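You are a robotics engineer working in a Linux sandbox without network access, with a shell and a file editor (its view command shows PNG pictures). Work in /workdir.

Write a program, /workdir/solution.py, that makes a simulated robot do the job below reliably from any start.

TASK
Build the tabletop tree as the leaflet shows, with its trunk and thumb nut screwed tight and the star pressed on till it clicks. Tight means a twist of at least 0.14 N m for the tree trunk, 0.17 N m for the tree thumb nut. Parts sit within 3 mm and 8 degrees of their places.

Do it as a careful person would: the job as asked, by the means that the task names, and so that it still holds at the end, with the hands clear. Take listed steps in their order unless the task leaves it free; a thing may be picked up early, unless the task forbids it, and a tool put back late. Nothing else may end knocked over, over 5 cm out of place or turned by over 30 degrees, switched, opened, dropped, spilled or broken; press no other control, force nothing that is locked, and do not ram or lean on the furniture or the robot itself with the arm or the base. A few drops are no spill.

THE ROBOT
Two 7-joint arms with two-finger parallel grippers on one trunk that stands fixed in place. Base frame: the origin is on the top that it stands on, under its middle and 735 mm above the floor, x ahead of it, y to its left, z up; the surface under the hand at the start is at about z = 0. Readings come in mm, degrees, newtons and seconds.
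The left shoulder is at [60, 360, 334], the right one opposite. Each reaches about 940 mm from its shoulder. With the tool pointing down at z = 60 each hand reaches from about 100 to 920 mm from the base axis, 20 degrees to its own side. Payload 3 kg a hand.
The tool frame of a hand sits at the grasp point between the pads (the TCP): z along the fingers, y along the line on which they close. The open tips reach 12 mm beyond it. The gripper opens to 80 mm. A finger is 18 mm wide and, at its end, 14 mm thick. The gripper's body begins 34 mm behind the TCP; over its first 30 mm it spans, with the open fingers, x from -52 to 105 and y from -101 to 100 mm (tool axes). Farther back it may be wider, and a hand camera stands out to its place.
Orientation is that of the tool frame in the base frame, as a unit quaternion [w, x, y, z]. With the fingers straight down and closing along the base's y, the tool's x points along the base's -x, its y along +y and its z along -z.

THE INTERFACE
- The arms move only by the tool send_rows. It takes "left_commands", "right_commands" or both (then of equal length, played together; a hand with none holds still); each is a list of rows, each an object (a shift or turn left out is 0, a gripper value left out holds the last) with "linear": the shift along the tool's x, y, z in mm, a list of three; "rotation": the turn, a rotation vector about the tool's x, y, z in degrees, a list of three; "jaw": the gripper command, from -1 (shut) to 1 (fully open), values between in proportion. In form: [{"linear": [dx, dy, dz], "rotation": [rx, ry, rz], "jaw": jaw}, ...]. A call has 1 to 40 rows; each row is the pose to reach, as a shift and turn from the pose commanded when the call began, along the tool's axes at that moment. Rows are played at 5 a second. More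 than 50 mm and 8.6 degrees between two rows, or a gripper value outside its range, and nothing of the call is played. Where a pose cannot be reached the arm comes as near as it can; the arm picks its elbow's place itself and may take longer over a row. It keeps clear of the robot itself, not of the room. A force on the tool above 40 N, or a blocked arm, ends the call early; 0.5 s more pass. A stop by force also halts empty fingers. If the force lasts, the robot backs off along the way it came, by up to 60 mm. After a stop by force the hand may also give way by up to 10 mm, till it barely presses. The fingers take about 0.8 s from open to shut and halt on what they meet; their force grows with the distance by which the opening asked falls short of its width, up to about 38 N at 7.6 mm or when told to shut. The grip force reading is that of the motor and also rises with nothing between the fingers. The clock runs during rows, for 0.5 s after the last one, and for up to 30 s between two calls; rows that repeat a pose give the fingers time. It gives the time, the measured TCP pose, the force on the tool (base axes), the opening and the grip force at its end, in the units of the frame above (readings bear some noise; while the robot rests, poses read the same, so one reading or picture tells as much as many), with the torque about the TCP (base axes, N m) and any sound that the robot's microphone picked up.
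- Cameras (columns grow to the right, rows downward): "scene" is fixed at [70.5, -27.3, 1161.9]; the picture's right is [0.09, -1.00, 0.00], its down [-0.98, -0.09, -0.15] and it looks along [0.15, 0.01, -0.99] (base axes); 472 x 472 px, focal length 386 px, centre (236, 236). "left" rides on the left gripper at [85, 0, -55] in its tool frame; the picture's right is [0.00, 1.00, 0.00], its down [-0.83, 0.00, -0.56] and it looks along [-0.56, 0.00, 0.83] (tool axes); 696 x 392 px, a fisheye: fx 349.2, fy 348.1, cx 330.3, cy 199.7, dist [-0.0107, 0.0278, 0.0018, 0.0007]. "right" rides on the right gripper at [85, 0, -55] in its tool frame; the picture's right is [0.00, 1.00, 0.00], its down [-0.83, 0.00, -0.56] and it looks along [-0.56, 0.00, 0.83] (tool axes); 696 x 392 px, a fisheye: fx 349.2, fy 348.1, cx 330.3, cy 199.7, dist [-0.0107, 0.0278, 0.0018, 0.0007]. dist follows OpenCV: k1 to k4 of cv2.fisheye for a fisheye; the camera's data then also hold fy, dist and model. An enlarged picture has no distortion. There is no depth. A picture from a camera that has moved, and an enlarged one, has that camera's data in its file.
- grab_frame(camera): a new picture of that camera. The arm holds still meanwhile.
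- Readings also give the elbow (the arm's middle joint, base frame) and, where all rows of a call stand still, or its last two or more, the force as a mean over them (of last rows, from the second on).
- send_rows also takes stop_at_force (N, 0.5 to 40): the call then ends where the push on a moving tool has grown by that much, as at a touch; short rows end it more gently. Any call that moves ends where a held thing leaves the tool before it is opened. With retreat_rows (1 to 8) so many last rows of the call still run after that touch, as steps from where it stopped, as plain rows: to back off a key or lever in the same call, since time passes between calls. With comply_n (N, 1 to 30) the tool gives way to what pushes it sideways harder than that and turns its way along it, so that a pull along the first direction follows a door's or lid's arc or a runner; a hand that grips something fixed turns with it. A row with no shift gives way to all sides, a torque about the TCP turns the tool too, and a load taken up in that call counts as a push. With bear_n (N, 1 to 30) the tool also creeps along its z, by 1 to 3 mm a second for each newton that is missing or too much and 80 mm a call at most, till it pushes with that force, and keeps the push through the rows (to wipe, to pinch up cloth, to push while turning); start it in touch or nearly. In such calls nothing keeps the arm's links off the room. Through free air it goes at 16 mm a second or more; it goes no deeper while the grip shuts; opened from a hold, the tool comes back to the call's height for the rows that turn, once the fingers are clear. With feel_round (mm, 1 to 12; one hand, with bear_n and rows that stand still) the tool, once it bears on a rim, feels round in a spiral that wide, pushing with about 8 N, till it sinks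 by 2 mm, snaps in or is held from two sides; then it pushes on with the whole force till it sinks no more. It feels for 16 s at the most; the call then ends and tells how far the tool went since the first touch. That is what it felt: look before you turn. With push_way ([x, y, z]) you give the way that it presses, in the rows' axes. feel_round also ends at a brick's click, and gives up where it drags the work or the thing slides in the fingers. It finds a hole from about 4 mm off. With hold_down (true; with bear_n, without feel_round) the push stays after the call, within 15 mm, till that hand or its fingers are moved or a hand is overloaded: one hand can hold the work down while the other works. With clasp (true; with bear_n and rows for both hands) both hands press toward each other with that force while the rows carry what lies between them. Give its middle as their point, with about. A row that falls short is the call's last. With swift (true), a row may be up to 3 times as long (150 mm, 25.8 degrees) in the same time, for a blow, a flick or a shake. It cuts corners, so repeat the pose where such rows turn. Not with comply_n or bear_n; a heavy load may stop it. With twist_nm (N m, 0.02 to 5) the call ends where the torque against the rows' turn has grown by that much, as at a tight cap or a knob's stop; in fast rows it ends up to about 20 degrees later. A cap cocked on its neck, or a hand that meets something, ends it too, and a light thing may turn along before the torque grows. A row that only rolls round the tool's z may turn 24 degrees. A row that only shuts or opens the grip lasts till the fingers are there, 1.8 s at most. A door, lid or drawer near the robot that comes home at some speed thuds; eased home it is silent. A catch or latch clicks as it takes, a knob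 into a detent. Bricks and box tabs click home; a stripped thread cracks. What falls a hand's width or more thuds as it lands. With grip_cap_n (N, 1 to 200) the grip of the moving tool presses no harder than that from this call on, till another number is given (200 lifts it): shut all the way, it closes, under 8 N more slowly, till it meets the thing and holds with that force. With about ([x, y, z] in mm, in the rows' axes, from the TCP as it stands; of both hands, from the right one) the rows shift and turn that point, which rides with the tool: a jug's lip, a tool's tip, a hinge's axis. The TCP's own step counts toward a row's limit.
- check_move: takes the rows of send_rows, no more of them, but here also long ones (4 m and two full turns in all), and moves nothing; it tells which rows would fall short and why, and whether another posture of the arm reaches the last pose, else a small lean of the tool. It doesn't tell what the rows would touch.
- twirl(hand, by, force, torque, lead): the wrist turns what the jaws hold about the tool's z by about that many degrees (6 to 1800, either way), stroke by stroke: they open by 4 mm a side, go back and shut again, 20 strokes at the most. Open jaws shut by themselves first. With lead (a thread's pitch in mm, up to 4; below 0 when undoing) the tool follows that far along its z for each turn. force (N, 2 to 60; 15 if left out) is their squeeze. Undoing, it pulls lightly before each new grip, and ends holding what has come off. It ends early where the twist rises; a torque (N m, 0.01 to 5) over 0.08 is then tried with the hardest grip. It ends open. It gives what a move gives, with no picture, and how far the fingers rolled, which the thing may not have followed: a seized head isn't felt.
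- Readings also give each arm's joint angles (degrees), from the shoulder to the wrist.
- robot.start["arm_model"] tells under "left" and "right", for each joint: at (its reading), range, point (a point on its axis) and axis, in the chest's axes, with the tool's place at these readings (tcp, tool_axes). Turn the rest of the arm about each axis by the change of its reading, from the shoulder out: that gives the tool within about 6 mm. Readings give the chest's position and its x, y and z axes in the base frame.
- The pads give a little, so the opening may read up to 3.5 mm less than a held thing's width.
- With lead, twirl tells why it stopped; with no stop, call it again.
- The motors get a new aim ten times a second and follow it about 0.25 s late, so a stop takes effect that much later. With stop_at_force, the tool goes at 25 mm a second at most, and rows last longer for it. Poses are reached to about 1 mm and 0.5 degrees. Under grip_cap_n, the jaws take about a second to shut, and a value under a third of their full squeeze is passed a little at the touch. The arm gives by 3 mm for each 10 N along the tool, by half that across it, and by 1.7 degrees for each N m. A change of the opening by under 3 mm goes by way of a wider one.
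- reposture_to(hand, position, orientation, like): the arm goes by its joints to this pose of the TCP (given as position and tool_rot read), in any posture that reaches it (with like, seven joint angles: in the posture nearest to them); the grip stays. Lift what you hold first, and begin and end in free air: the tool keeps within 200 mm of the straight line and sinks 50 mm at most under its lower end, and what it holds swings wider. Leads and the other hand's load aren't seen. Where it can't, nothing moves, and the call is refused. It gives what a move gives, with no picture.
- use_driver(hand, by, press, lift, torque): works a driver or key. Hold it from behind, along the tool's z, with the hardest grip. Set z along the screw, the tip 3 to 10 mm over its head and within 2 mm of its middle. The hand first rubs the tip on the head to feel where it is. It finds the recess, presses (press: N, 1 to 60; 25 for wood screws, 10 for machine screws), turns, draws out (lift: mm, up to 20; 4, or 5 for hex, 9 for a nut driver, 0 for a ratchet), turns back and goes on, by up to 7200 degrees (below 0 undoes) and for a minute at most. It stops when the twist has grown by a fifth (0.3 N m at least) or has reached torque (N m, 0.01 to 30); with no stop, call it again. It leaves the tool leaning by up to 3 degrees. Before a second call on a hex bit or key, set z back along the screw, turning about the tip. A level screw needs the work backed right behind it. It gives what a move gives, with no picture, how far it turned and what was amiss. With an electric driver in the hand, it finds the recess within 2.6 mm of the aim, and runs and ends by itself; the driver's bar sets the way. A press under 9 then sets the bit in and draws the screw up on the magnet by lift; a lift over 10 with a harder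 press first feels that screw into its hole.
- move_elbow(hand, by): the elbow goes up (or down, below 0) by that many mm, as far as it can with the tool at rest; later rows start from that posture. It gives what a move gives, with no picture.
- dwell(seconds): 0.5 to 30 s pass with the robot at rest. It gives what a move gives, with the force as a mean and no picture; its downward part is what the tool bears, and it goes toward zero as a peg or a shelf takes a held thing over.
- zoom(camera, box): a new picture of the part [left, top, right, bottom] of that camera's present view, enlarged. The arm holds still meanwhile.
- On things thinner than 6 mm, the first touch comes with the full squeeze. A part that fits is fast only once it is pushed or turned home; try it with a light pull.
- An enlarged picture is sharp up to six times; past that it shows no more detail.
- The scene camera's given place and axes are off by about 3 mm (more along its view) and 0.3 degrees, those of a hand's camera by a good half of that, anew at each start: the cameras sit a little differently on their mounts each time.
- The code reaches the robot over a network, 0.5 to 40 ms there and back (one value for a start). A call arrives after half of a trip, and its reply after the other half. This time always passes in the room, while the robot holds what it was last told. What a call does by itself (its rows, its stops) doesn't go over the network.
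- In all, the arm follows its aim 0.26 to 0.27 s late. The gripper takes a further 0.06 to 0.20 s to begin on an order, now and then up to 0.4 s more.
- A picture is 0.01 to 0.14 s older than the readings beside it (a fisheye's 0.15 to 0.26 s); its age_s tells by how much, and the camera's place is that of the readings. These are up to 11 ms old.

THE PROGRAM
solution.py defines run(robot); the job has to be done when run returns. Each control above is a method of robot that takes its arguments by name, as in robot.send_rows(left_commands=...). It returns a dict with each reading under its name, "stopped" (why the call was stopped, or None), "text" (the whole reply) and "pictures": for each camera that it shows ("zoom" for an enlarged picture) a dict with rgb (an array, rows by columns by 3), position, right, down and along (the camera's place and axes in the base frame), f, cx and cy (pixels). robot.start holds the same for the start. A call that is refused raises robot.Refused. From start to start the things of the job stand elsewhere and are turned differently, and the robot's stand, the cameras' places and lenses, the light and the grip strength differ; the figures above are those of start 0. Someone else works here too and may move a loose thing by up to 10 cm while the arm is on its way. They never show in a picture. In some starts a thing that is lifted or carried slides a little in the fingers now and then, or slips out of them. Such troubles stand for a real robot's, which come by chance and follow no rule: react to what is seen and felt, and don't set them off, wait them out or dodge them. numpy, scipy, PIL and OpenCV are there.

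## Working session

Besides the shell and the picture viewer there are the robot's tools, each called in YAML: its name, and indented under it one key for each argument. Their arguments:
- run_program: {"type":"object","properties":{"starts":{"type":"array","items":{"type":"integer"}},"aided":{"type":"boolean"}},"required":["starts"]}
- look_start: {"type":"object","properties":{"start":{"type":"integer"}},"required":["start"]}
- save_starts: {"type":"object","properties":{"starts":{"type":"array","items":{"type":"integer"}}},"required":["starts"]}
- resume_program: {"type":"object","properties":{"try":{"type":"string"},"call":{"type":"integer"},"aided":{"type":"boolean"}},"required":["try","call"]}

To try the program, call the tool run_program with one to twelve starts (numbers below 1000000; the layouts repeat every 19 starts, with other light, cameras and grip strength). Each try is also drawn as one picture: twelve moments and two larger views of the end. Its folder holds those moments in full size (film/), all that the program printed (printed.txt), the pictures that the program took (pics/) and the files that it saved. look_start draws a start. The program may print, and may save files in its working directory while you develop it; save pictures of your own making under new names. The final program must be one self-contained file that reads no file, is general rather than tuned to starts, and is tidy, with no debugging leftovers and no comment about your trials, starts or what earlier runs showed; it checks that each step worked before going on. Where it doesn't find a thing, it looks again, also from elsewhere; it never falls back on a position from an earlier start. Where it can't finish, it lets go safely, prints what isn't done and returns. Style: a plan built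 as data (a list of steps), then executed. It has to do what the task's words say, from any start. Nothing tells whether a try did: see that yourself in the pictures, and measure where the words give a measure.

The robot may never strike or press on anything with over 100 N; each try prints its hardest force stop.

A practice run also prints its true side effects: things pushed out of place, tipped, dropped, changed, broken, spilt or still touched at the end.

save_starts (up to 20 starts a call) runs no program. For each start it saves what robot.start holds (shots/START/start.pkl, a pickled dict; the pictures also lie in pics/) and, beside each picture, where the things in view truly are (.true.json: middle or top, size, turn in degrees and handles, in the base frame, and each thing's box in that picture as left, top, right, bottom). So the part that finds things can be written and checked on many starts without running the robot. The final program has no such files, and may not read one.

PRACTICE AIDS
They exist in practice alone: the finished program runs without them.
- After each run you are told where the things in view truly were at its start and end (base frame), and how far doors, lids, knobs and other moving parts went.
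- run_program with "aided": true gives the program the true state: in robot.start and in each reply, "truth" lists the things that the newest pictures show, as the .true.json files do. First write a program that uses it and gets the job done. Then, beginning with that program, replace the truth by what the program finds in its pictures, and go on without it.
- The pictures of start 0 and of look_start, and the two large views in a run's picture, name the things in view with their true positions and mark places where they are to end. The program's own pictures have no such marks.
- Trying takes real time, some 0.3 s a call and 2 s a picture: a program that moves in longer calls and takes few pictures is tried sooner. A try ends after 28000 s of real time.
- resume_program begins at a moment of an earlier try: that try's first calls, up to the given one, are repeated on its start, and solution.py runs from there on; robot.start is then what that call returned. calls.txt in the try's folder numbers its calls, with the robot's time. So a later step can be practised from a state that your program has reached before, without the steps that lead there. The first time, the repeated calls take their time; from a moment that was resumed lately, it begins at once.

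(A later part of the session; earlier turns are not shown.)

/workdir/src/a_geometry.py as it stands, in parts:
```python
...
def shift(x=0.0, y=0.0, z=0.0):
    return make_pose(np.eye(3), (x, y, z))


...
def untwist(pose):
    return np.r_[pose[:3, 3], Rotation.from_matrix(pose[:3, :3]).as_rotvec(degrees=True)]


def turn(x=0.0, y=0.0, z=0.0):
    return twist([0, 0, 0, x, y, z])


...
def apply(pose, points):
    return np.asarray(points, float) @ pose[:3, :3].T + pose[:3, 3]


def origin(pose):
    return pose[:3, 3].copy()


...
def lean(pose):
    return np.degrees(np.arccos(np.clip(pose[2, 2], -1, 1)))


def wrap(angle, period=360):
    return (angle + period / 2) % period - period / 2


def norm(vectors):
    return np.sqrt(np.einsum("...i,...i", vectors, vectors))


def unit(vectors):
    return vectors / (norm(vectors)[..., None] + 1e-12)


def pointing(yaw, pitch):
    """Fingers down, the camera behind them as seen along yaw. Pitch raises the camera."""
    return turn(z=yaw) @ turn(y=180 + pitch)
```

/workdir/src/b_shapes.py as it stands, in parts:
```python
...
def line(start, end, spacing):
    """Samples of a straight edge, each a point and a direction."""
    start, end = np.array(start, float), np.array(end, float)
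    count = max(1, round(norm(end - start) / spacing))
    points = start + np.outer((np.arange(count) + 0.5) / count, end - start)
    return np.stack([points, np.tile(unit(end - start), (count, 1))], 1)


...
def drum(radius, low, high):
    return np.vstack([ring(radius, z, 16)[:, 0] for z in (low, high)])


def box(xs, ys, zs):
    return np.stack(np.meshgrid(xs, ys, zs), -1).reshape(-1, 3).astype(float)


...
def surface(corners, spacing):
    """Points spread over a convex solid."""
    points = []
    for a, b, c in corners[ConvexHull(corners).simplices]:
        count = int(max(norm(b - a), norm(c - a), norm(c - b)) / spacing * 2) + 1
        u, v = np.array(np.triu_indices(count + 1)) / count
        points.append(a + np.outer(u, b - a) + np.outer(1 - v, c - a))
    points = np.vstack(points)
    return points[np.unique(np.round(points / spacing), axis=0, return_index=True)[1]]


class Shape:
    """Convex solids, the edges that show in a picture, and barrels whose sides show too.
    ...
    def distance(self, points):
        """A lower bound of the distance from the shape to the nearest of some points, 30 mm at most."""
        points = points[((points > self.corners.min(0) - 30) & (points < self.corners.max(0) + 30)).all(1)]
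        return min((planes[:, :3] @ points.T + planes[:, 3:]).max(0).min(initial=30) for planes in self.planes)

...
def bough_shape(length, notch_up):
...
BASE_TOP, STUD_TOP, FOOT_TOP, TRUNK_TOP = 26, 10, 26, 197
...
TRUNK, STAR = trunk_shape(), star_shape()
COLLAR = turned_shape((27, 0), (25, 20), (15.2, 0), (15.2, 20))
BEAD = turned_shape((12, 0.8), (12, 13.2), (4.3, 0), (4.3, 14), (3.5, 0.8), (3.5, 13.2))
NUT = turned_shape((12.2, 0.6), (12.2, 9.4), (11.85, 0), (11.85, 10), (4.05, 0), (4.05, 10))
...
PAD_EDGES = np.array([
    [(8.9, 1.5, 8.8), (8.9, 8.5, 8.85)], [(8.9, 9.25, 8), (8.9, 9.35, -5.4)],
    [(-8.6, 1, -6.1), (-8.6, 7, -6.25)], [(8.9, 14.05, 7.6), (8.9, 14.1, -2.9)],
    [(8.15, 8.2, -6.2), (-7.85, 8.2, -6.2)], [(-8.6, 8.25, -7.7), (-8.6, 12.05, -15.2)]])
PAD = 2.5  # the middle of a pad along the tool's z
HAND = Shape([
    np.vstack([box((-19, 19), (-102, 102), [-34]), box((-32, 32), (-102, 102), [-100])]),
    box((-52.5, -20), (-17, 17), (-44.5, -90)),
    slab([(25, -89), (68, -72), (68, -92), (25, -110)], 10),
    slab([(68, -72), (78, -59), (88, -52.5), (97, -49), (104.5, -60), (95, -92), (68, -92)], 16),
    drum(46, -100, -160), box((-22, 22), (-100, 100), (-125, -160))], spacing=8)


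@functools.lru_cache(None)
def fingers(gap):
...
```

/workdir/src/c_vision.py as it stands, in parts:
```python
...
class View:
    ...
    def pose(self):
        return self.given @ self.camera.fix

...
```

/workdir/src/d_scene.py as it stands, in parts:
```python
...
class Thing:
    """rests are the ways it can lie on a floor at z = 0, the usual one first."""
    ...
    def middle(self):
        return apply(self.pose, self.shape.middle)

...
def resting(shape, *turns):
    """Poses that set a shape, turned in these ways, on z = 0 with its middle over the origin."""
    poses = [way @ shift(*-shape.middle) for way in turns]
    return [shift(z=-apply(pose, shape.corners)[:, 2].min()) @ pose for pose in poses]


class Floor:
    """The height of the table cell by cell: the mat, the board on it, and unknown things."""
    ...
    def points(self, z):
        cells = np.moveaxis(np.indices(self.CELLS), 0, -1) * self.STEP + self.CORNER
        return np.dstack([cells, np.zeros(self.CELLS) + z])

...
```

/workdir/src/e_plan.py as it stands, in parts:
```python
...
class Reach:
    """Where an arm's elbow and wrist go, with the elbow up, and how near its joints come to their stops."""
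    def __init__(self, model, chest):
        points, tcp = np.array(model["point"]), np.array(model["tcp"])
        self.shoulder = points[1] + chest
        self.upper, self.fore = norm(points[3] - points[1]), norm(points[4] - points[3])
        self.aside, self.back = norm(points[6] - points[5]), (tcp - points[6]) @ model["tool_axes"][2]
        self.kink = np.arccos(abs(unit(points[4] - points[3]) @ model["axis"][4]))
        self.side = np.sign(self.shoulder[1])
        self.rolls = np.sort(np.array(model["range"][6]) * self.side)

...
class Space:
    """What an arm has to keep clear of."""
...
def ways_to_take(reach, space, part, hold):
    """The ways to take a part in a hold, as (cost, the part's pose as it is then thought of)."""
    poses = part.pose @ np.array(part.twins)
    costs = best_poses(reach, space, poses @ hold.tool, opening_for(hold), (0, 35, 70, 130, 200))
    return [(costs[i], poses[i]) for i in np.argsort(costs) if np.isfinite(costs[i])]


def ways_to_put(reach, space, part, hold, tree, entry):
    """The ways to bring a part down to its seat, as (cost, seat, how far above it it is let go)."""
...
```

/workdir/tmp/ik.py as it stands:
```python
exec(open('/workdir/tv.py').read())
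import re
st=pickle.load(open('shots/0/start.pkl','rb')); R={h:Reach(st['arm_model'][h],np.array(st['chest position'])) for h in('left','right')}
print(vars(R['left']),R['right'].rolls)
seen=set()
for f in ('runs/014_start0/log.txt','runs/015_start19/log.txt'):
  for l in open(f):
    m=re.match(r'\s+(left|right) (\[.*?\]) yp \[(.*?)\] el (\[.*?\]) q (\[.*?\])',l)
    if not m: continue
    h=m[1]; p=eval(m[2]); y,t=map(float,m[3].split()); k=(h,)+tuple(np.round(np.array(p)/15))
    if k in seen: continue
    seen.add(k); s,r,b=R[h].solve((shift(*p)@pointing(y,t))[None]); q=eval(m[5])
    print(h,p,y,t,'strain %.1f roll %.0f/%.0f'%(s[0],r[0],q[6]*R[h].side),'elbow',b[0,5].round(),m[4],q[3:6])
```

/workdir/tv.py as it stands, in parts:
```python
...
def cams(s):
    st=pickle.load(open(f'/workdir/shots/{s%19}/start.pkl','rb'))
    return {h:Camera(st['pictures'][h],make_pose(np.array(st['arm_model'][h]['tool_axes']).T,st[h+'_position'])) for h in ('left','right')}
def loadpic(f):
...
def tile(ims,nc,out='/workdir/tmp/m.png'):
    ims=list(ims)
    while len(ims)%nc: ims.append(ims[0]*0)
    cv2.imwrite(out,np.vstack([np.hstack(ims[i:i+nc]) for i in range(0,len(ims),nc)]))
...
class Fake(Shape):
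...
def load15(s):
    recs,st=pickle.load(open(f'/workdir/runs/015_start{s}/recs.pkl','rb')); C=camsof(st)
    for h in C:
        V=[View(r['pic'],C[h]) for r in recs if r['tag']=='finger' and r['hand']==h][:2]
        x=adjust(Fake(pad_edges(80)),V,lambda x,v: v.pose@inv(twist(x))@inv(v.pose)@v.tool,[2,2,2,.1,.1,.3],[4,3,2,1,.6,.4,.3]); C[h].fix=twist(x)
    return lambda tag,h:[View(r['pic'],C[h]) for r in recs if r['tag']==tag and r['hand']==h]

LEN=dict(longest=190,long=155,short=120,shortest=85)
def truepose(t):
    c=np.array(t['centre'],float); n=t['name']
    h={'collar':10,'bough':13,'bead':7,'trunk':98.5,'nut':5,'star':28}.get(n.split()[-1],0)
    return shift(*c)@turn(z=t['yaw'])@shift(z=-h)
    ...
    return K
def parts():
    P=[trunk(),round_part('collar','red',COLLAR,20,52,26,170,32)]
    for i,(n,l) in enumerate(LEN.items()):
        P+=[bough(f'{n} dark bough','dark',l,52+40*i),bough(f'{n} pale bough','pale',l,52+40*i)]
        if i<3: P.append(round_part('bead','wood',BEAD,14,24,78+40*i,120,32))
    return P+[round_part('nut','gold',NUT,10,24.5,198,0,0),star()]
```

```bash
cd /workdir; python3 - <<'E'
import re
s=open('src/e_plan.py').read()
s=s.replace("""        self.aside, self.back = norm(points[6] - points[5]), (tcp - points[6]) @ model["tool_axes"][2]
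""","""        self.back = (tcp - points[5]) @ model["tool_axes"][2]
        self.aside = norm(np.cross(tcp - points[5], model["tool_axes"][2]))
""")
open('src/e_plan.py','w').write(s)
E
python3 tmp/ik.py | cut -c1-190; python3 -c "
import json
for t in json.load(open('/workdir/shots/0/pics/000_scene.true.json'))['things']: print(t)
" 2>&1 | cut -c1-250 | head -30
```

```text
{'shoulder': array([ 59.9, 360. , 333.9]), 'upper': np.float64(326.6563178632858), 'fore': np.float64(392.8071918893543), 'back': np.float64(207.0), 'aside': np.float64(88.01960008997989), '
left [613.1, 219.5, 401.0] 0.0 0.0 strain 0.0 roll 14/14 elbow [149. 337. 647.] [149.7, 339.0, 645.5] [106.2, -0.2, 72.1]
right [460.1, -291.2, 400.6] 0.0 0.0 strain 0.0 roll -10/-8 elbow [ -11. -372.  652.] [-13.1, -360.4, 651.9] [136.1, 2.1, 71.3]
left [545.4, 229.2, 434.8] 0.0 24.0 strain 0.0 roll 13/13 elbow [168. 335. 641.] [170.3, 337.8, 642.2] [94.4, 5.1, 103.8]
right [545.6, -230.2, 433.3] -0.0 24.0 strain 0.0 roll -13/-13 elbow [ 168. -336.  641.] [169.6, -340.7, 641.4] [94.6, 5.0, 103.6]
left [306.0, 231.1, 433.6] 0.0 24.0 strain 0.0 roll 21/17 elbow [-52. 402. 638.] [-59.0, 371.0, 635.0] [135.4, 11.3, 103.8]
right [304.6, -231.1, 435.9] 0.0 24.0 strain 0.0 roll -21/-16 elbow [ -53. -403.  638.] [-64.9, -367.5, 634.8] [135.1, 11.6, 104.5]
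left [369.5, -159.3, 255.7] -0.0 9.9 strain 0.0 roll 52/60 elbow [153. 217. 612.] [193.9, 238.0, 604.8] [106.4, -2.9, 62.2]
right [400.0, -378.4, 399.6] -0.0 0.2 strain 0.0 roll 3/1 elbow [ -79. -353.  630.] [-75.5, -367.8, 634.2] [145.2, -2.6, 74.8]
left [388.6, -193.2, 244.9] -40.7 20.4 strain 0.0 roll 15/26 elbow [192. 153. 550.] [247.8, 188.8, 539.2] [79.9, -13.1, 86.3]
left [472.8, -123.8, 252.1] -120.1 5.2 strain 0.0 roll -66/-52 elbow [179. 215. 601.] [245.2, 266.3, 584.6] [101.6, -28.4, 63.5]
left [229.2, -169.8, 331.2] -39.8 -10.3 strain 0.0 roll 38/34 elbow [ 79. 295. 653.] [56.8, 287.0, 655.5] [124.4, -2.1, 49.6]
left [401.7, 377.3, 401.8] -0.1 0.1 strain 0.0 roll -3/-2 elbow [-78. 353. 630.] [-74.1, 356.9, 628.5] [144.8, -0.3, 74.9]
right [371.2, -160.0, 257.0] -0.2 9.6 strain 0.0 roll -27/-22 elbow [  30. -377.  659.] [14.4, -349.0, 656.0] [150.5, 12.0, 59.2]
right [398.5, -110.0, 239.6] 60.2 24.9 strain 0.0 roll 16/16 elbow [ 119. -311.  651.] [119.0, -309.3, 650.6] [131.7, -8.3, 73.1]
right [349.8, -266.6, 251.6] 120.4 4.9 strain 1.9 roll 97/93 elbow [ -71. -408.  629.] [-60.7, -428.4, 628.3] [168.2, -10.8, 51.4]
right [355.5, -298.9, 332.0] 39.5 -10.0 strain 1.0 roll 33/34 elbow [-141. -392.  589.] [-142.0, -383.3, 587.5] [165.1, 7.4, 59.7]
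left [640.9, 266.7, 400.2] 0.0 0.0 strain 0.0 roll 9/9 elbow [168. 343. 642.] [166.5, 343.9, 638.1] [102.4, -0.4, 72.8]
right [560.5, -386.5, 399.1] 0.0 0.0 strain 0.0 roll 3/3 elbow [  84. -361.  660.] [83.3, -361.5, 659.5] [120.4, 0.0, 70.0]
left [306.7, 233.2, 434.1] 0.0 23.7 strain 0.0 roll 21/16 elbow [-53. 402. 638.] [-63.9, 368.5, 638.0] [135.5, 11.2, 103.8]
right [308.3, -230.6, 436.5] -0.2 23.8 strain 0.0 roll -21/-15 elbow [ -50. -402.  639.] [-65.3, -358.5, 635.0] [134.6, 12.3, 104.5]
left [343.8, 102.7, 166.3] -0.3 25.2 strain 0.0 roll 24/24 elbow [125. 312. 650.] [123.5, 309.4, 649.5] [144.3, 17.1, 58.1]
right [345.2, -423.8, 164.4] 0.5 25.1 strain 0.0 roll 7/6 elbow [  74. -363.  660.] [77.2, -369.0, 662.0] [157.8, -6.0, 59.1]
left [289.8, 122.2, 162.7] -62.2 11.5 strain 0.2 roll -12/-18 elbow [ 64. 355. 660.] [40.2, 329.3, 659.5] [160.6, 4.7, 44.2]
right [296.0, -440.3, 164.3] 54.5 13.3 strain inf roll 53/24 elbow [ -47. -335.  642.] [-88.7, -546.2, 560.6] [173.8, -61.4, 68.2]
left [276.4, 93.6, 250.4] -88.0 17.8 strain 0.0 roll -27/-35 elbow [ 41. 388. 659.] [-3.9, 357.0, 652.8] [151.5, -0.7, 63.9]
right [284.0, -416.4, 236.2] 79.1 17.9 strain inf roll 71/38 elbow [-160. -353.  575.] [-101.7, -619.2, 448.2] [173.8, -59.8, 97.0]
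left [311.3, 141.7, 175.8] 60.2 4.9 strain 1.9 roll 93/76 elbow [ 32. 383. 659.] [-18.0, 322.2, 651.2] [166.6, 33.0, 37.0]
right [311.2, -463.9, 176.2] -60.3 5.0 strain inf roll -33/-73 elbow [ -31. -320.  645.] [-122.8, -527.1, 545.4] [171.1, -53.1, 60.1]
left [244.8, 103.9, 256.6] 39.8 2.5 strain 1.0 roll 91/70 elbow [-16. 461. 635.] [-111.3, 374.1, 611.6] [163.7, 29.9, 58.4]
right [260.6, -432.0, 237.9] -44.6 3.1 strain inf roll -23/-74 elbow [-168. -274.  551.] [-165.1, -597.3, 328.7] [173.9, -57.2, 103.0]
left [330.0, 298.4, 327.1] -0.3 -0.2 strain 0.5 roll 13/12 elbow [-135.  405.  592.] [-135.4, 399.2, 591.7] [163.2, 1.1, 69.0]
right [329.5, -301.5, 329.9] 0.2 0.0 strain 0.4 roll -12/-54 elbow [-137. -403.  591.] [7.4, -649.2, 472.6] [158.9, -42.4, 90.6]
left [251.1, 141.2, 170.4] 0.1 7.3 strain inf roll 40/31 elbow [ 16. 407. 654.] [-18.8, 372.7, 650.5] [170.7, 21.5, 42.1]
right [278.2, -324.3, 206.4] -0.2 6.7 strain inf roll -8/-56 elbow [-132. -389.  596.] [-26.6, -672.4, 379.0] [173.8, -59.8, 94.1]
left [244.8, 137.5, 168.0] -6.9 5.2 strain inf roll 38/27 elbow [ 16. 410. 654.] [-23.5, 374.5, 650.5] [172.0, 20.9, 39.8]
left [248.7, 147.6, 148.7] -4.8 7.2 strain inf roll 35/26 elbow [ 30. 392. 658.] [0.5, 362.9, 655.2] [172.3, 21.4, 36.8]
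left [244.8, 152.2, 146.5] -10.9 4.8 strain inf roll 32/14 elbow [ 25. 399. 656.] [-34.9, 345.9, 644.4] [173.8, 32.2, 36.9]
left [511.9, 134.1, 152.4] 0.2 0.3 strain 0.0 roll 27/38 elbow [180. 300. 632.] [206.1, 347.2, 625.5] [135.8, -16.4, 35.7]
right [478.6, -292.1, 279.9] -0.1 0.0 strain 0.0 roll -9/-54 elbow [  44. -363.  660.] [143.8, -631.8, 491.7] [140.4, -59.4, 83.3]
left [521.6, 103.1, 155.4] 40.0 0.1 strain 0.0 roll 69/80 elbow [189. 288. 625.] [216.5, 330.8, 619.6] [131.3, -15.4, 37.2]
{'name': 'tree collar', 'centre': [557.0, 133.0, 19.0], 'size': [52.0, 52.0, 20.0], 'yaw': -65.0, 'tilt': 0, 'foot_top_z': [9.0, 29.0], 'box': [191, 125, 208, 143]}
{'name': 'longest dark bough', 'centre': [372.0, 149.0, 22.0], 'size': [190.0, 14.0, 26.0], 'yaw': 86.0, 'tilt': 0, 'foot_top_z': [9.0, 35.0], 'box': [157, 184, 219, 198]}
{'name': 'longest pale bough', 'centre': [428.0, -481.0, 22.0], 'size': [190.0, 14.0, 26.0], 'yaw': -122.0, 'tilt': 0, 'foot_top_z': [9.0, 35.0]}
{'name': 'wooden bead', 'centre': [128.0, 81.0, 7.0], 'size': [24.0, 23.0, 14.0], 'yaw': -86.0, 'tilt': 0, 'foot_top_z': [0.0, 14.0], 'box': [198, 269, 207, 277]}
{'name': 'long dark bough', 'centre': [290.0, 105.0, 22.0], 'size': [155.0, 14.0, 26.0], 'yaw': -90.0, 'tilt': 0, 'foot_top_z': [9.0, 35.0], 'box': [174, 213, 225, 223]}
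{'name': 'long pale bough', 'centre': [290.0, -425.0, 22.0], 'size': [155.0, 14.0, 26.0], 'yaw': -90.0, 'tilt': 0, 'foot_top_z': [9.0, 35.0], 'box': [349, 229, 401, 238]}
{'name': 'wooden bead', 'centre': [228.0, 166.0, 16.0], 'size': [24.0, 23.0, 14.0], 'yaw': -114.0, 'tilt': 0, 'foot_top_z': [9.0, 23.0], 'box': [173, 233, 182, 241]}
{'name': 'short dark bough', 'centre': [248.0, -77.0, 22.0], 'size': [120.0, 14.0, 26.0], 'yaw': 85.0, 'tilt': 0, 'foot_top_z': [9.0, 35.0], 'box': [239, 232, 278, 243]}
{'name': 'short pale bough', 'centre': [396.0, -320.0, 22.0], 'size': [120.0, 14.0, 26.0], 'yaw': -54.0, 'tilt': 0, 'foot_top_z': [9.0, 35.0], 'box': [324, 185, 359, 208]}
{'name': 'wooden bead', 'centre': [189.0, -135.0, 16.0], 'size': [24.0, 23.0, 14.0], 'yaw': 143.0, 'tilt': 0, 'foot_top_z': [9.0, 23.0], 'box': [272, 254, 281, 263]}
{'name': 'shortest dark bough', 'centre': [434.0, 9.0, 22.0], 'size': [85.0, 14.0, 26.0], 'yaw': -179.0, 'tilt': 0, 'foot_top_z': [9.0, 35.0], 'box': [232, 162, 239, 189]}
{'name': 'shortest pale bough', 'centre': [216.0, -429.0, 22.0], 'size': [85.0, 14.0, 26.0], 'yaw': 77.0, 'tilt': 0, 'foot_top_z': [9.0, 35.0], 'box': [361, 252, 390, 265]}
{'name': 'tree trunk', 'centre': [490.0, -290.0, 108.0], 'size': [28.0, 28.0, 197.0], 'yaw': -90.0, 'tilt': 0, 'foot_top_z': [9.0, 206.0], 'box': [329, 150, 346, 171]}
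{'name': 'tree thumb nut', 'centre': [188.0, 79.0, 14.0], 'size': [25.0, 24.0, 10.0], 'yaw': 27.0, 'tilt': 0, 'foot_top_z': [9.0, 19.0], 'box': [201, 248, 209, 257]}
{'name': 'tree star', 'centre': [220.0, -340.0, 45.0], 'size': [57.0, 12.0, 56.0], 'yaw': -90.0, 'tilt': 0, 'foot_top_z': [17.0, 73.0], 'box': [340, 250, 359, 256]}
{'name': 'leaflet', 'centre': [634.0, -160.0, 142.0], 'size': [420.0, 193.0, 265.0], 'yaw': -90.0, 'tilt': 0, 'foot_top_z': [9.0, 274.0], 'box': [225, 45, 394, 152]}
```

```bash
cd /workdir; cat >> tv.py <<'E'
def layout(s):
    T={}
    for c in ('scene','left','right'):
        for t in json.load(open(f'/workdir/shots/{s}/pics/000_{c}.true.json'))['things']: T[(t['name'],tuple(t['centre']))]=t
    T=list(T.values()); P=parts()
    tr=[t for t in T if t['name']=='tree trunk']; sr=[t for t in T if t['name']=='tree star']
    B=np.array(tr[0]['centre'][:2])-(120,-130) if tr else np.array(sr[0]['centre'][:2])+(150,180)
    for p in P:
        m=[t for t in T if t['name'].replace('tree ','').replace('wooden ','').replace('thumb ','')==p.name]
        if m: T.remove(m[0]); p.pose=truepose(m[0]); p.true=m[0]
    base=Thing(BASE,shift(*B,9)); leaf=Thing(LEAFLET,shift(B[0]+168,B[1],9))
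    F=Floor.__new__(Floor); F.heights=np.full(Floor.CELLS,9); F.high=np.array([900,B[1]+695])
    for p in P:
        if p.pose is not None and p.true['foot_top_z'][0]<5: F.heights[norm(F.points(0)[...,:2]-p.middle[:2])<60]=0
    return P,base,leaf,F
E
cat > tmp/feas.py <<'E'
exec(open('/workdir/tv.py').read())
st=pickle.load(open('shots/0/start.pkl','rb')); R={h:Reach(st['arm_model'][h],np.array(st['chest position'])) for h in('left','right')}
def pitch(h):
    M=h.tool[:3,:3]; return round(np.degrees(np.arctan2(-M[0,2],-M[2,2])))
for s in map(int,sys.argv[1:]):
    P,base,leaf,F=layout(s); t0=time.time(); out=[]
    for p in P:
        if p.pose is None: out.append(p.name+' ?'); continue
        S=Space([q for q in P if q is not p and q.pose is not None]+[base,leaf],F)
        S2=Space([q for q in P if q is not p and q.pose is not None]+[base,leaf],F)
        best=(np.inf,)
        entry=45 if p.name=='trunk' else 232
        for hold in sorted(p.holds,key=lambda h:h.cost):
            if hold.cost>=best[0]: break
            for h in R:
                tk=ways_to_take(R[h],S,p,hold)
                if not tk or tk[0][0]+hold.cost>=best[0]: continue
                pt=ways_to_put(R[h],S2,p,hold,base.pose,entry)
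                if not pt: continue
                c=hold.cost+tk[0][0]+pt[0][0]
                if c<best[0]: best=(c,h,hold,tk[0],pt[0])
        n=p.name.replace(' bough','')
        if len(best)==1: out.append(f'{n} NONE {p.middle.round()}')
        else: out.append('%s %s %.1f(%.1f,%.1f) x%.0f p%d%s'%(n,best[1][0],best[0],best[3][0],best[4][0],best[2].tool[0,3],pitch(best[2]),' short%.0f'%best[4][2] if best[4][2] else ''))
        p.pose=base.pose@p.seat
    print(s,origin(base.pose)[:2],'%.0fs'%(time.time()-t0),' | '.join(out),flush=True)
E
time python3 tmp/feas.py 0 1
```

```text
0 [ 370. -160.] 136s trunk r 0.1(0.0,0.1) x-0 p0 | collar l 8.0(0.0,7.2) x-0 p12 short157 | longest dark r 6.4(1.9,2.2) x-59 p-20 | longest pale r 3.1(0.8,0.0) x-59 p-20 | bead r 6.1(0.2,5.1) x-0 p12 short105 | long dark r 6.2(2.1,1.9) x-45 p-30 | long pale r 5.7(2.6,0.4) x-59 p-30 | bead r 4.3(0.0,3.5) x-0 p12 short65 | short dark r 3.9(1.2,0.6) x33 p15 | short pale r 3.4(0.8,0.5) x33 p15 | bead l 2.7(0.0,1.9) x-0 p12 short25 | shortest dark l 2.8(0.0,1.0) x27 p15 | shortest pale l 4.2(1.9,1.5) x-26 p-10 | nut r 4.3(0.0,3.5) x-1 p22 | star l 0.5(0.0,0.5) x-0 p0
1 [370. -60.] 119s trunk r 0.0(0.0,0.0) x-0 p0 | collar l 8.1(0.2,7.2) x-0 p12 short157 | longest dark r 6.5(1.6,2.8) x-51 p-20 | longest pale r 3.0(0.7,0.0) x-59 p-20 | bead l 5.9(0.0,5.1) x-0 p12 short105 | long dark r 3.9(0.0,1.6) x-59 p-20 | long pale l 3.6(0.4,1.2) x-58 p-10 | bead l 4.3(0.0,3.5) x-0 p12 short65 | short dark NONE [362.  47.  22.] | short pale l 3.0(0.4,0.5) x33 p15 | bead l 2.7(0.0,1.9) x-0 p12 short25 | shortest dark NONE [495. -74.  22.] | shortest pale l 3.9(0.3,1.8) x27 p15 | nut r 4.3(0.0,3.5) x-1 p22 | star l 0.5(0.0,0.5) x-0 p0
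real	4m18.248s
user	4m16.297s
sys	0m0.224s
```

```bash
cd /workdir
ls runs; tail -30 runs/013_start0/calls.txt | cut -c1-200; ls runs/013_start0 runs/013_start0/pics | head -30; grep -h twirl runs/0*/printed.txt runs/0*/calls.txt | cut -c1-400 | head
```

```text
002_start1
003_start0
004_start0
005_start0
006_start0
007_start0
008_start0
009_start0
010_start0
011_start0
012_start0
013_start0
014_start0
014_start1
014_start15
014_start17
014_start2
014_start8
015_start0
015_start19
015_start38
183 276.6 s send_rows
184 279.1 s send_rows
185 282.5 s send_rows
186 283.6 s send_rows
187 284.6 s send_rows
188 285.5 s send_rows
189 286.5 s send_rows
190 286.5 s grab_frame
191 294.5 s send_rows
192 295.9 s send_rows
193 298.0 s send_rows
194 298.0 s grab_frame
195 299.8 s send_rows
196 300.6 s send_rows
197 304.4 s send_rows
198 306.6 s send_rows
199 307.5 s send_rows
200 308.5 s send_rows
201 309.6 s send_rows
202 312.7 s send_rows
203 316.6 s send_rows
204 317.8 s send_rows
205 318.7 s send_rows
206 319.7 s send_rows
207 320.6 s send_rows
208 320.6 s grab_frame
209 323.4 s send_rows
210 325.1 s send_rows
211 326.5 s send_rows
212 326.5 s grab_frame
runs/013_start0:
calls.txt
film
film.png
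pics
printed.txt
solution.py

runs/013_start0/pics:
161_left.json
161_left.png
180_left.json
180_left.png
185_left.json
185_left.png
199_left.json
199_left.png
204_left.json
204_left.png
219_right.json
219_right.png
224_right.json
224_right.png
239_left.json
239_left.png
243_left.json
243_left.png
twirl t 81.7 [ 369.7 -158.9  217.8] yaw -110.6 F [1.1, -0.1, -0.4] T [-0.01, 0.03, -0.03] gap 12.1 0.0 stop None
twirl t 106.7 [ 369.4 -158.9  216.8] yaw -30.3 F [-0.4, 0.5, 0.3] T [-0.01, 0.02, -0.02] gap 11.7 0.1 stop it turns too hard, or the strokes slip, at about 0.12 N m
24 81.7 s twirl
26 106.7 s twirl
24 81.8 s twirl
24 81.8 s twirl
24 81.8 s twirl
24 81.8 s twirl
24 81.8 s twirl
24 81.8 s twirl
```

```bash
cd /workdir; cp src/e_plan.py tmp/e_plan_old.py; cat > src/e_plan.py <<'E'
# ---------------------------------------------------------------- the parts and how they can be held

UPRIGHT, ON_SIDE, UPSIDE_DOWN = np.eye(4), turn(x=90), turn(x=180)
HALF_TURNS, ALL_TURNS = [UPRIGHT, turn(z=180)], [turn(z=yaw) for yaw in range(0, 360, 15)]


@dataclass(eq=False)
class Hold:
    """The tool's pose in a part's frame, the width between the pads, and how much it is disliked."""
    tool: np.ndarray
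    width: float
    cost: float = 0.0

    @property
    def opening(self):
        return min(80, self.width + 14)


@dataclass(eq=False)
class Part(Thing):
    twins: list = None  # the turns that leave it looking the same
    holds: list = None
    seat: np.ndarray = None  # its pose on the finished tree
    mouth: float = 0.0  # the height in it at which its hole begins
    fall: float = 0.0  # how far it may be left to slide down the rod
    screwed: bool = False

    def __post_init__(self):
        self.holds = [hold for hold in self.holds if HAND.distance(apply(inv(hold.tool), self.shape.skin)) > 3]


def holds(pinches, pitches, liked=0, roll=0):
    """Holds with the pads' middle at (x, y, z, width, cost), closing along y or along y rolled about x."""
    return [Hold(shift(x, y, z) @ turn(x=roll) @ pointing(0, pitch) @ shift(z=-PAD), width,
                 cost + abs(wrap(pitch - liked)) / 25)
            for x, y, z, width, cost in pinches for pitch in pitches]


def round_part(name, colour, shape, level, fall=0):
    """A ring that goes on the rod. If it has far to go, the hand leans to let the rod pass."""
    width, _, height = np.ptp(shape.corners, axis=0)
    liked, grips = 36 if fall else 0, []
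    for pitch in (0, 12, 24, 36, -15, -30):
        lowest = 1.6 + (12 - PAD) * np.cos(np.radians(pitch)) + 9 * abs(np.sin(np.radians(pitch)))
        grips += holds([(-max(0, pitch) / 15, 0, max(lowest, 0.6 * height), width, 0)], [pitch], liked)
    grips += holds([(-4, 0, 0.6 * height, width, 0), (0, 0, height / 2, width, 1)], (-50, -60, -90), liked)
    ways = [UPRIGHT, shift(z=height) @ UPSIDE_DOWN]
    rests = resting(shape, UPRIGHT, ON_SIDE)
    if shape is COLLAR:
        grips += holds([(0, 0, 6, width, 3)], (150, 180, 210), 180)
        ways, rests = [UPRIGHT], rests + resting(shape, UPSIDE_DOWN)
    return Part(shape, None, name, colour, rests, [way @ spin for way in ways for spin in ALL_TURNS], grips,
                shift(z=level), fall=fall, screwed=not fall)


def bough(size, colour, length, level):
    shape = bough_shape(length, colour == "dark")
    offsets = [x for x in (21, 27, 33, 39, 45, 52, 59) if x <= length / 2 - 15]
    grips = holds([(-x, 0, 14.5, 14, x / 30) for x in offsets], (0, -10, -20, -30), -10)
    grips += holds([(side * x, 0, 14.5, 14, 1 + x / 30) for x in offsets[:4] for side in (-1, 1)], (15, 30), 15)
    grips += holds([(x, 0, 11.5, 14, 4) for x in (-26, 26)], (150, 180, 210), 180)
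    ends = [side * x for side in (-1, 1) for x in {13, min(40, length / 2 - 29.5)}]
    for roll in (90, -90):
        grips += holds([(x, 4.5 * np.sign(-roll), 13, 26, 4) for x in ends], (-20, 0, 15, 30), 0, roll)
    return Part(shape, None, f"{size} {colour} bough", colour, resting(shape, UPRIGHT, ON_SIDE, UPSIDE_DOWN), HALF_TURNS,
                grips, shift(z=level) @ turn(z=90 * (colour == "dark")), mouth=13 * (colour == "pale"))


def trunk():
    grips = holds([(0, 0, TRUNK_TOP - 16.5, 6, 0)], [0]) + holds([(0, 0, TRUNK_TOP - 30, 6, 2)], (-60, -75))
    return Part(TRUNK, None, "trunk", "wood", resting(TRUNK, UPRIGHT, turn(x=-93.5)), ALL_TURNS, grips,
                shift(z=BASE_TOP), screwed=True)


def star():
    grips = holds([(0, 0, 31, 12, 0)], (0, 15, 30, -15, -30)) + holds([(0, 0, 31, 12, 2)], (60, -60))
    across = holds([(x, 0, 35, 57, 4) for x in (-6, 6)], (-60, -90, -120, 60, 90, 120))
    grips += [Hold(turn(z=90) @ hold.tool, hold.width, hold.cost) for hold in across]
    return Part(STAR, None, "star", "gold", [shift(z=8)] + resting(STAR, ON_SIDE), HALF_TURNS, grips,
                shift(z=BASE_TOP + TRUNK_TOP - 12) @ turn(z=90))


# ---------------------------------------------------------------- reach and clearance

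ROW_SHIFT, ROW_TURN = 45, 8


class Reach:
    """Where an arm's elbow and wrist go, with the elbow up, and how near its joints come to their stops."""

    def __init__(self, model, chest):
        points, tcp = np.array(model["point"]), np.array(model["tcp"])
        self.shoulder = points[1] + chest
        self.upper, self.fore = norm(points[3] - points[1]), norm(points[4] - points[3])
        self.back = (tcp - points[5]) @ model["tool_axes"][2]
        self.aside = norm(np.cross(tcp - points[5], model["tool_axes"][2]))
        self.kink = np.arccos(abs(unit(points[4] - points[3]) @ model["axis"][4]))
        self.side = np.sign(self.shoulder[1])
        self.rolls = np.sort(np.array(model["range"][6]) * self.side)

    def solve(self, poses):
        """For many poses: the strain (inf out of reach), the wrist's roll, and points along the arm."""
        ahead = poses[:, :3, 2]
        flange = poses[:, :3, 3] - self.back * ahead
        out = fore = unit((flange - self.shoulder) * (1, 1, 0))
        for _ in range(12):
            out = unit(out + unit(fore - ahead * (fore * ahead).sum(1)[:, None]))
            out = unit(out - ahead * (out * ahead).sum(1)[:, None])
            wrist = flange - self.aside * out
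            span, way = norm(wrist - self.shoulder), unit(wrist - self.shoulder)
            hinge = unit(np.cross((0, 0, 1), way))
            bend = np.arccos(np.clip((span ** 2 + self.fore ** 2 - self.upper ** 2) / (2 * span * self.fore), -1, 1))
            link, fore = (way * np.cos(a)[:, None] + np.cross(hinge, way) * np.sin(a)[:, None]
                          for a in (bend, bend + self.kink))
        axis = unit(np.cross(fore, ahead))
        flex, skew = (np.degrees(np.arccos((a * b).sum(1).clip(-1, 1))) for a, b in ((fore, ahead), (axis, hinge)))
        roll = np.degrees(np.arctan2(-(poses[:, :3, 1] * out).sum(1), -(poses[:, :3, 0] * out).sum(1)))
        roll = self.rolls.mean() + wrap(roll - self.rolls.mean())
        room = np.array([(span - 245) / 60, (self.upper + self.fore - 12 - span) / 50, (flex - 14) / 20, (165 - flex) / 20,
                         (115 - skew) / 40, (roll - self.rolls[0] - 14) / 20, (self.rolls[1] - 14 - roll) / 20])
        sound = (room > 0).all(0) & (abs((axis * out).sum(1)) < 0.1)
        elbow = wrist - self.fore * link
        balls = [flange + 30 * ahead, flange - 30 * ahead, wrist + 30 * axis, wrist - 30 * axis]
        balls += [wrist + (elbow - wrist) * share for share in np.linspace(0, 1, 6)]
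        return np.where(sound, (2 * (1 - room).clip(0) ** 2).sum(0), np.inf), roll, np.stack(balls, 1)

    def polar(self, pose, roll):
        """A pose as its bearing and distance from the shoulder, its height, its roll (near the given one) and swing."""
        x, y, _ = origin(pose) - self.shoulder
        bearing, tipped = np.degrees(np.arctan2(y, x)), pose @ inv(pointing(0, 0))
        yaw = 2 * np.degrees(np.arctan2(*Rotation.from_matrix(tipped[:3, :3]).as_quat()[2:]))
        return np.r_[bearing, np.hypot(x, y), pose[2, 3], roll + wrap(yaw - bearing - roll),
                     untwist(turn(z=-yaw) @ tipped)[3:5]]

    def route(self, start, roll, goal):
        """Poses a row apart that lead round the shoulder to the goal, within the wrist's range."""
        def poses(count):
            return np.array([shift(*self.shoulder[:2], z) @ turn(z=bearing) @ shift(distance) @ turn(z=spin) @ turn(*swing)
                             @ pointing(0, 0) for bearing, distance, z, spin, *swing in np.linspace(*ends, count + 1)])

        ends = self.polar(start, roll), self.polar(goal, self.solve(goal[None])[1][0])
        rough = poses(20)
        return poses(int(20 * max(rows_between(a, b) for a, b in zip(rough, rough[1:]))) + 1)


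def rows_between(start, goal, step=ROW_SHIFT):
    change = untwist(inv(start) @ goal)
    return max(norm(change[:3]) / step, norm(change[3:]) / ROW_TURN)


class Space:
    """What an arm that comes from above has to keep clear of, as maps of heights for several berths."""
    BERTHS, COSTS, ARM = (3, 6, 11, 18), (2.5, 1.2, 0.5), 60

    def __init__(self, things, floor):
        beyond = (floor.points(0)[..., :2] > floor.high + (60, 0)).any(-1)
        ground, tops = (np.kron(heights, np.ones((2, 2))).astype(np.float32) for heights in (
            floor.heights, np.select([beyond, floor.heights == CLUTTER_TOP], [2000, CLUTTER_TOP], -99)))
        for thing in things:
            points = apply(thing.pose, np.vstack([thing.shape.skin, thing.shape.edges[:, 0]]))
            np.maximum.at(tops.reshape(-1), self.cells(*points.T[:2]), points[:, 2])
        tops = cv2.morphologyEx(tops, cv2.MORPH_CLOSE, np.ones((5, 5)))

        def roof(berth, least):
            size = 2 * round(berth / 2) + 1
            grown = cv2.dilate(tops, cv2.getStructuringElement(cv2.MORPH_ELLIPSE, (size, size)))
            return np.maximum(grown + 0.7 * berth, ground + least)

        self.hand = [roof(berth, 4) for berth in self.BERTHS]
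        self.tips = [roof(berth - 1.4, 1) for berth in self.BERTHS]
        self.arm = [roof(self.ARM, self.ARM)]

    @staticmethod
    def cells(x, y):
        rows, columns = 2 * np.array(Floor.CELLS)
        x, y = (((v - corner) / 2 + 1).astype(np.int32) for v, corner in zip((x, y), Floor.CORNER.tolist()))
        return x.clip(0, rows - 1) * columns + y.clip(0, columns - 1)

    def under(self, roofs, x, y, z):
        """For each roof, how far each row of points has to be raised to clear it."""
        cells = self.cells(x, y)
        return np.array([(roof.take(cells) - z).max(-1) for roof in roofs])

    def lifts(self, roofs, poses, shape):
        poses = poses.astype(np.float32)
        return self.under(roofs, *(poses[:, :3, :3] @ shape.skin.T.astype(np.float32) + poses[:, :3, 3:]).swapaxes(0, 1))

    def hand_lifts(self, tools, openings):
        apart = np.tile(np.eye(4), (len(tools), 1, 1))
        apart[:, 1, 3] = np.asarray(openings) / 2
        return np.max([self.lifts(self.hand, tools, HAND)] +
                      [self.lifts(self.tips, tools @ side @ apart, FINGER) for side in HALF_TURNS], 0)

    def rate(self, reach, tools, openings, slack=0.0, rises=(0, 80, 200)):
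        """The cost of coming down to each tool pose, and how far above it, up to slack, the hand has to stop."""
        costs, shorts = np.where(tools[:, 2, 2] < -0.45, 0.0, np.inf), np.zeros(len(tools))
        solved = [reach.solve(shift(z=rise) @ tools) for rise in rises]
        costs += np.max([strain for strain, _, _ in solved], 0)
        fine = np.isfinite(costs)
        lifts = self.hand_lifts(tools[fine], np.broadcast_to(openings, len(tools))[fine])
        short = np.maximum(lifts[0], self.under(self.arm, *solved[0][2][fine].transpose(2, 0, 1))[0]).clip(0)
        costs[fine] += np.where(short > slack, np.inf, np.minimum(short, 2) + short / 25 + self.COSTS @ (lifts[1:] > short))
        shorts[fine] = short
        return costs, shorts


@dataclass
class Way:
    """A hold, the part's pose among its twins, and how far above that pose the hand stops."""
    cost: float
    hold: Hold
    pose: np.ndarray
    short: float

    @property
    def tool(self):
        return shift(z=self.short) @ self.pose @ self.hold.tool


def ways(reach, space, poses, grips, slack):
    """For each hold the cheapest way to have a part at one of the poses."""
    tools = (poses @ np.array([hold.tool for hold in grips])[:, None]).reshape(-1, 4, 4)
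    openings = np.repeat([hold.opening for hold in grips], len(poses))
    costs, shorts = (v.reshape(len(grips), -1) for v in space.rate(reach, tools, openings, slack))
    return [Way(costs[i, best], hold, poses[best], shorts[i, best])
            for i, (hold, best) in enumerate(zip(grips, costs.argmin(1)))]


def ways_to_take(reach, space, part):
    return ways(reach, space, part.pose @ np.array(part.twins), part.holds, 2.5)


def ways_to_seat(reach, space, part, tree, grips):
    found = ways(reach, space, tree @ part.seat @ np.array(part.twins), grips, part.fall)
    for way in found:
        if part.screwed and lean(UPSIDE_DOWN @ way.tool) > 7:
            way.cost = np.inf
    return found
E
python3 - <<'E'
s=open('/workdir/src/b_shapes.py').read()
old=s[s.index('@functools.lru_cache'):]
new='''FINGER_SOLIDS = [box((-9, 9), (0, 14.5), (-7, 12)),
                 np.vstack([box((-9, 9), (7.5, 16), [-7]), box((-10.5, 10.5), (14, 27), (-24, -36))])]
FINGER = Shape(FINGER_SOLIDS, spacing=3)
COLUMN = Shape([drum(95, 0, 410)], spacing=8)


@functools.lru_cache(None)
def fingers(gap):
    """Both fingers at an opening, with the edges of their pads."""
    solids, edges = ([(item + (0, gap / 2, 0)) * (1, side, 1) for item in items for side in (-1, 1)]
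                     for items in (FINGER_SOLIDS, PAD_EDGES))
    return Shape(solids, [line(*edge, 0.5) for edge in edges], spacing=30)


'''
s=s.replace('\n\n'+old,new)
s=s.replace('''    drum(46, -100, -160), box((-22, 22), (-100, 100), (-125, -160))], spacing=8)''','''    drum(46, -100, -160), box((-22, 22), (-100, 100), (-125, -160))], spacing=6)''')
s=s.replace('''    points = np.vstack(points)
    return points[np.unique''','''    points = np.vstack([corners, *points])
    return points[np.unique''')
open('/workdir/src/b_shapes.py','w').write(s)
s=open('/workdir/tv.py').read()
a=s.index('def parts():'); b=s.index('def layout')
s=s[:a]+'''def parts():
    P=[trunk(),round_part('collar','red',COLLAR,26,165)]
    for i,(n,l) in enumerate(LEN.items()):
        P+=[bough(n,'dark',l,52+40*i),bough(n,'pale',l,52+40*i)]
        if i<3: P.append(round_part('bead','wood',BEAD,78+40*i,105-40*i))
    return P+[round_part('nut','gold',NUT,198),star()]
'''+s[b:]
s=s.replace("Fake(pad_edges(80))","Fake([fingers(80).edges])")
open('/workdir/tv.py','w').write(s)
E
tail -22 src/b_shapes.py
cat > tmp/feas.py <<'E'
exec(open('/workdir/tv.py').read())
st=pickle.load(open('shots/0/start.pkl','rb')); R={h:Reach(st['arm_model'][h],np.array(st['chest position'])) for h in('left','right')}
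COL=[Thing(COLUMN,shift(*r.shoulder[:2])) for r in R.values()]
print(len(HAND.skin),len(FINGER.skin))
def pitch(h):
    M=h.tool[:3,:3]; return round(np.degrees(np.arctan2(-M[0,2],-M[2,2])))
for s in map(int,sys.argv[1:]):
    P,base,leaf,F=layout(s); t0=time.time(); out=[]
    for p in P:
        if p.pose is None: out.append(p.name+' ?'); p.pose=base.pose@p.seat; continue
        S=Space([q for q in P if q is not p and q.pose is not None]+[base,leaf]+COL,F)
        opts=[(a.cost+b.cost+a.hold.cost,h,a,b) for h in R for a,b in zip(ways_to_take(R[h],S,p),ways_to_seat(R[h],S,p,base.pose,p.holds))]
        c,h,a,b=min(opts,key=lambda o:o[0])
        n=p.name.replace(' bough','').replace('longest','L').replace('shortest','S')
        if not np.isfinite(c): out.append(f'{n} NONE {p.middle.round()} take {min(o[2].cost for o in opts):.1f} put {min(o[3].cost for o in opts):.1f}')
        else: out.append('%s %s %.1f(%.1f,%.1f) x%.0f p%d%s'%(n,h[0],c,a.cost,b.cost,a.hold.tool[0,3],pitch(a.hold),' short%.0f'%b.short if b.short else ''))
        p.pose=base.pose@p.seat
    print(s,origin(base.pose)[:2],'%.0fs'%(time.time()-t0),' | '.join(out),flush=True)
E
time python3 tmp/feas.py 0 1
```

```text
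    [(8.15, 8.2, -6.2), (-7.85, 8.2, -6.2)], [(-8.6, 8.25, -7.7), (-8.6, 12.05, -15.2)]])
PAD = 2.5  # the middle of a pad along the tool's z
HAND = Shape([
    np.vstack([box((-19, 19), (-102, 102), [-34]), box((-32, 32), (-102, 102), [-100])]),
    box((-52.5, -20), (-17, 17), (-44.5, -90)),
    slab([(25, -89), (68, -72), (68, -92), (25, -110)], 10),
    slab([(68, -72), (78, -59), (88, -52.5), (97, -49), (104.5, -60), (95, -92), (68, -92)], 16),
    drum(46, -100, -160), box((-22, 22), (-100, 100), (-125, -160))], spacing=6)
FINGER_SOLIDS = [box((-9, 9), (0, 14.5), (-7, 12)),
                 np.vstack([box((-9, 9), (7.5, 16), [-7]), box((-10.5, 10.5), (14, 27), (-24, -36))])]
FINGER = Shape(FINGER_SOLIDS, spacing=3)
COLUMN = Shape([drum(95, 0, 410)], spacing=8)


@functools.lru_cache(None)
def fingers(gap):
    """Both fingers at an opening, with the edges of their pads."""
    solids, edges = ([(item + (0, gap / 2, 0)) * (1, side, 1) for item in items for side in (-1, 1)]
                     for items in (FINGER_SOLIDS, PAD_EDGES))
    return Shape(solids, [line(*edge, 0.5) for edge in edges], spacing=30)


4171 501
0 [ 370. -160.] 6s trunk r 0.1(0.0,0.1) x-0 p0 | collar l 12.0(0.0,12.0) x-1 p36 short145 | L dark l 5.3(0.8,2.1) x-46 p-30 | L pale r 2.6(0.0,0.0) x-53 p-30 | bead r 9.9(0.0,9.9) x-1 p36 short93 | long dark NONE [290. 105.  22.] take 0.0 put 1.7 | long pale r 4.3(1.5,0.0) x-60 p-30 | bead l 8.3(0.0,8.3) x-1 p36 short53 | short dark r 2.9(0.0,0.0) x40 p30 | short pale r 2.3(0.0,0.0) x-46 p-30 | bead l 6.7(0.0,6.7) x-1 p36 short13 | S dark l 2.4(0.0,0.5) x28 p15 | S pale NONE [ 216. -429.   22.] take inf put 1.7 | nut NONE [188.  79.  14.] take 0.0 put 4.2 | star r 10.7(4.3,0.0) x-0 p0
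1 [370. -60.] 6s trunk r 0.0(0.0,0.0) x-0 p0 | collar r 12.0(0.0,12.0) x-1 p36 short145 | L dark r 6.0(0.5,3.6) x-46 p-20 | L pale r 2.3(0.0,0.0) x-46 p-30 | bead r 9.9(0.0,9.9) x-1 p36 short93 | long dark r 3.3(0.3,0.7) x-46 p-30 | long pale NONE [ 248. -407.   22.] take inf put 0.0 | bead l 14.0(3.0,8.3) x-1 p-30 short52 | short dark NONE [362.  47.  22.] take inf put 0.0 | short pale l 7.0(4.2,0.5) x40 p15 | bead l 7.3(0.0,6.8) x-1 p24 short15 | S dark NONE [495. -74.  22.] take inf put 0.5 | S pale l 4.1(0.5,1.7) x28 p15 | nut NONE [143.  64.   5.] take 0.0 put 4.2 | star l 1.0(0.5,0.5) x-0 p0
real	0m17.318s
user	0m16.606s
sys	0m0.581s
```

```bash
cd /workdir; sed -i 's|holds(\[(-max(0, pitch) / 15, 0,|holds([(max(0, pitch) / 15, 0,|' src/e_plan.py; cat > tmp/feas1.py <<'E'
exec(open('/workdir/tv.py').read())
st=pickle.load(open('shots/0/start.pkl','rb')); R={h:Reach(st['arm_model'][h],np.array(st['chest position'])) for h in('left','right')}
COL=[Thing(COLUMN,shift(*r.shoulder[:2])) for r in R.values()]
def pitch(h):
    M=h.tool[:3,:3]; return round(np.degrees(np.arctan2(-M[0,2],-M[2,2])))
s=int(sys.argv[1]); P,base,leaf,F=layout(s)
for p in P:
    if p.name in sys.argv[2:]:
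        S=Space([q for q in P if q is not p and q.pose is not None]+[base,leaf]+COL,F)
        W={h:list(zip(ways_to_take(R[h],S,p),ways_to_seat(R[h],S,p,base.pose,p.holds))) for h in R}
        print(p.name,p.middle)
        for i,hd in enumerate(p.holds):
            t=' '.join('%s %.1f %.1f s%.0f'%(h[0],W[h][i][0].cost,W[h][i][1].cost,W[h][i][1].short) for h in R)
            if t.count('inf')<4: print('  x%.0f p%d'%(hd.tool[0,3],pitch(hd)),t)
    p.pose=base.pose@p.seat
E
python3 tmp/feas1.py 0 collar 'long dark bough' nut
```

```text
collar [557. 133.  19.]
  x-0 p0 l 0.7 12.3 s151 r 0.0 inf s0
  x1 p12 l 0.0 12.1 s149 r 0.0 12.5 s149
  x3 p24 l 0.0 12.0 s146 r 0.0 12.0 s146
  x4 p36 l 0.0 9.7 s87 r 0.0 9.7 s87
  x-1 p-15 l 0.3 12.1 s149 r 0.0 12.2 s149
  x-1 p-30 l 0.0 12.0 s144 r 1.8 12.0 s144
  x-6 p-50 l inf 10.8 s115 r inf 10.8 s115
  x-6 p-60 l inf 3.5 s25 r inf 3.5 s25
  x-2 p-50 l inf 11.1 s122 r inf 11.1 s122
  x-2 p-60 l inf 4.8 s27 r inf 4.8 s27
long dark bough [290. 105.  22.]
  x-21 p0 l inf inf s0 r 1.4 inf s82
  x-27 p0 l inf inf s0 r 1.5 inf s81
  x-33 p0 l inf inf s0 r 1.6 inf s72
  x-34 p-30 l inf 3.6 s0 r inf 3.2 s0
  x-39 p0 l inf inf s0 r 1.7 inf s72
  x-40 p-30 l inf 2.4 s0 r inf 2.1 s0
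  x-45 p0 l inf inf s0 r 1.8 inf s72
  x-46 p-20 l inf 3.5 s0 r inf 3.6 s0
  x-46 p-30 l inf 1.9 s0 r inf 1.7 s0
  x-52 p0 l inf inf s0 r 1.9 inf s72
  x-52 p-10 l inf 4.9 s0 r inf 7.3 s0
  x-53 p-20 l inf 2.4 s0 r inf 2.4 s0
  x-53 p-30 l inf 1.8 s0 r inf 1.8 s0
  x-59 p-10 l inf 2.5 s0 r inf 4.9 s0
  x-60 p-20 l inf 1.9 s0 r inf 2.0 s0
  x-60 p-30 l inf 1.8 s0 r inf 1.8 s0
  x-20 p15 l 0.9 inf s0 r 0.0 inf s87
  x22 p15 l 0.5 inf s0 r 0.0 inf s27
  x22 p30 l 0.0 inf s0 r 0.0 inf s22
  x-26 p15 l 0.9 inf s0 r 0.0 inf s88
  x28 p15 l 0.5 inf s0 r 0.0 inf s27
  x28 p30 l 0.0 inf s0 r 0.0 inf s23
  x-32 p15 l 1.0 inf s0 r 0.0 inf s88
  x34 p15 l 0.4 inf s0 r 0.0 inf s28
  x34 p30 l 0.0 inf s0 r 0.0 inf s25
  x-38 p15 l 1.1 inf s0 r 0.0 inf s82
  x40 p15 l 0.4 inf s0 r 0.0 inf s29
  x40 p30 l 0.0 inf s0 r 0.5 inf s27
nut [188.  79.  14.]
  x-0 p0 l inf 4.2 s0 r inf 4.2 s0
  x1 p12 l 1.8 inf s0 r 0.0 inf s0
  x3 p24 l 0.0 inf s0 r 0.0 inf s0
  x4 p36 l 0.0 inf s0 r 0.0 inf s0
  x-1 p-15 l 1.0 inf s0 r 0.0 inf s0
  x-1 p-30 l 0.0 inf s0 r 0.0 inf s0
```

```bash
cd /workdir; cat > tmp/t.py <<'E'
exec(open('/workdir/tv.py').read())
st=pickle.load(open('shots/0/start.pkl','rb')); R={h:Reach(st['arm_model'][h],np.array(st['chest position'])) for h in('left','right')}
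for r in (300,340,380,420,457,500,600,700,800):
  T=np.array([shift(60+r,-360,z)@pointing(0,0) for z in (22,60,100,222,300,400)])
  s,ro,b=R['right'].solve(T); print(r,s,b[0,-1].round(),norm(b[:,4]-R['right'].shoulder).round())
print(np.degrees(R['right'].kink))
E
python3 tmp/t.py
```

```text
300 [ inf  inf  inf  inf 0.54 0.  ] [ 220. -360.  618.] [237. 222. 214. 232. 274. 346.]
340 [inf inf 3.1 0.7 0.  0. ] [ 229. -360.  613.] [273. 261. 254. 269. 306. 372.]
380 [ inf  inf 1.35 0.   0.   0.  ] [ 241. -360.  606.] [310. 300. 293. 307. 340. 400.]
420 [ inf 1.98 0.91 0.   0.   0.  ] [ 254. -360.  597.] [348. 339. 333. 345. 374. 430.]
457 [ inf 1.39 0.59 0.   0.   0.  ] [ 267. -360.  587.] [384. 375. 370. 381. 408. 459.]
500 [1.49 0.82 0.29 0.   0.   0.  ] [ 282. -360.  573.] [425. 417. 413. 423. 447. 494.]
600 [0.2  0.04 0.   0.   0.   0.  ] [ 321. -360.  531.] [523. 516. 513. 521. 541. 580.]
700 [0.   0.   0.   0.   0.   0.13] [ 359. -360.  466.] [621. 616. 613. 619. 636. 670.]
800 [inf inf inf inf inf inf] [ 383. -360.  286.] [720. 715. 713. 718. 733. 763.]
12.1249419144724
```

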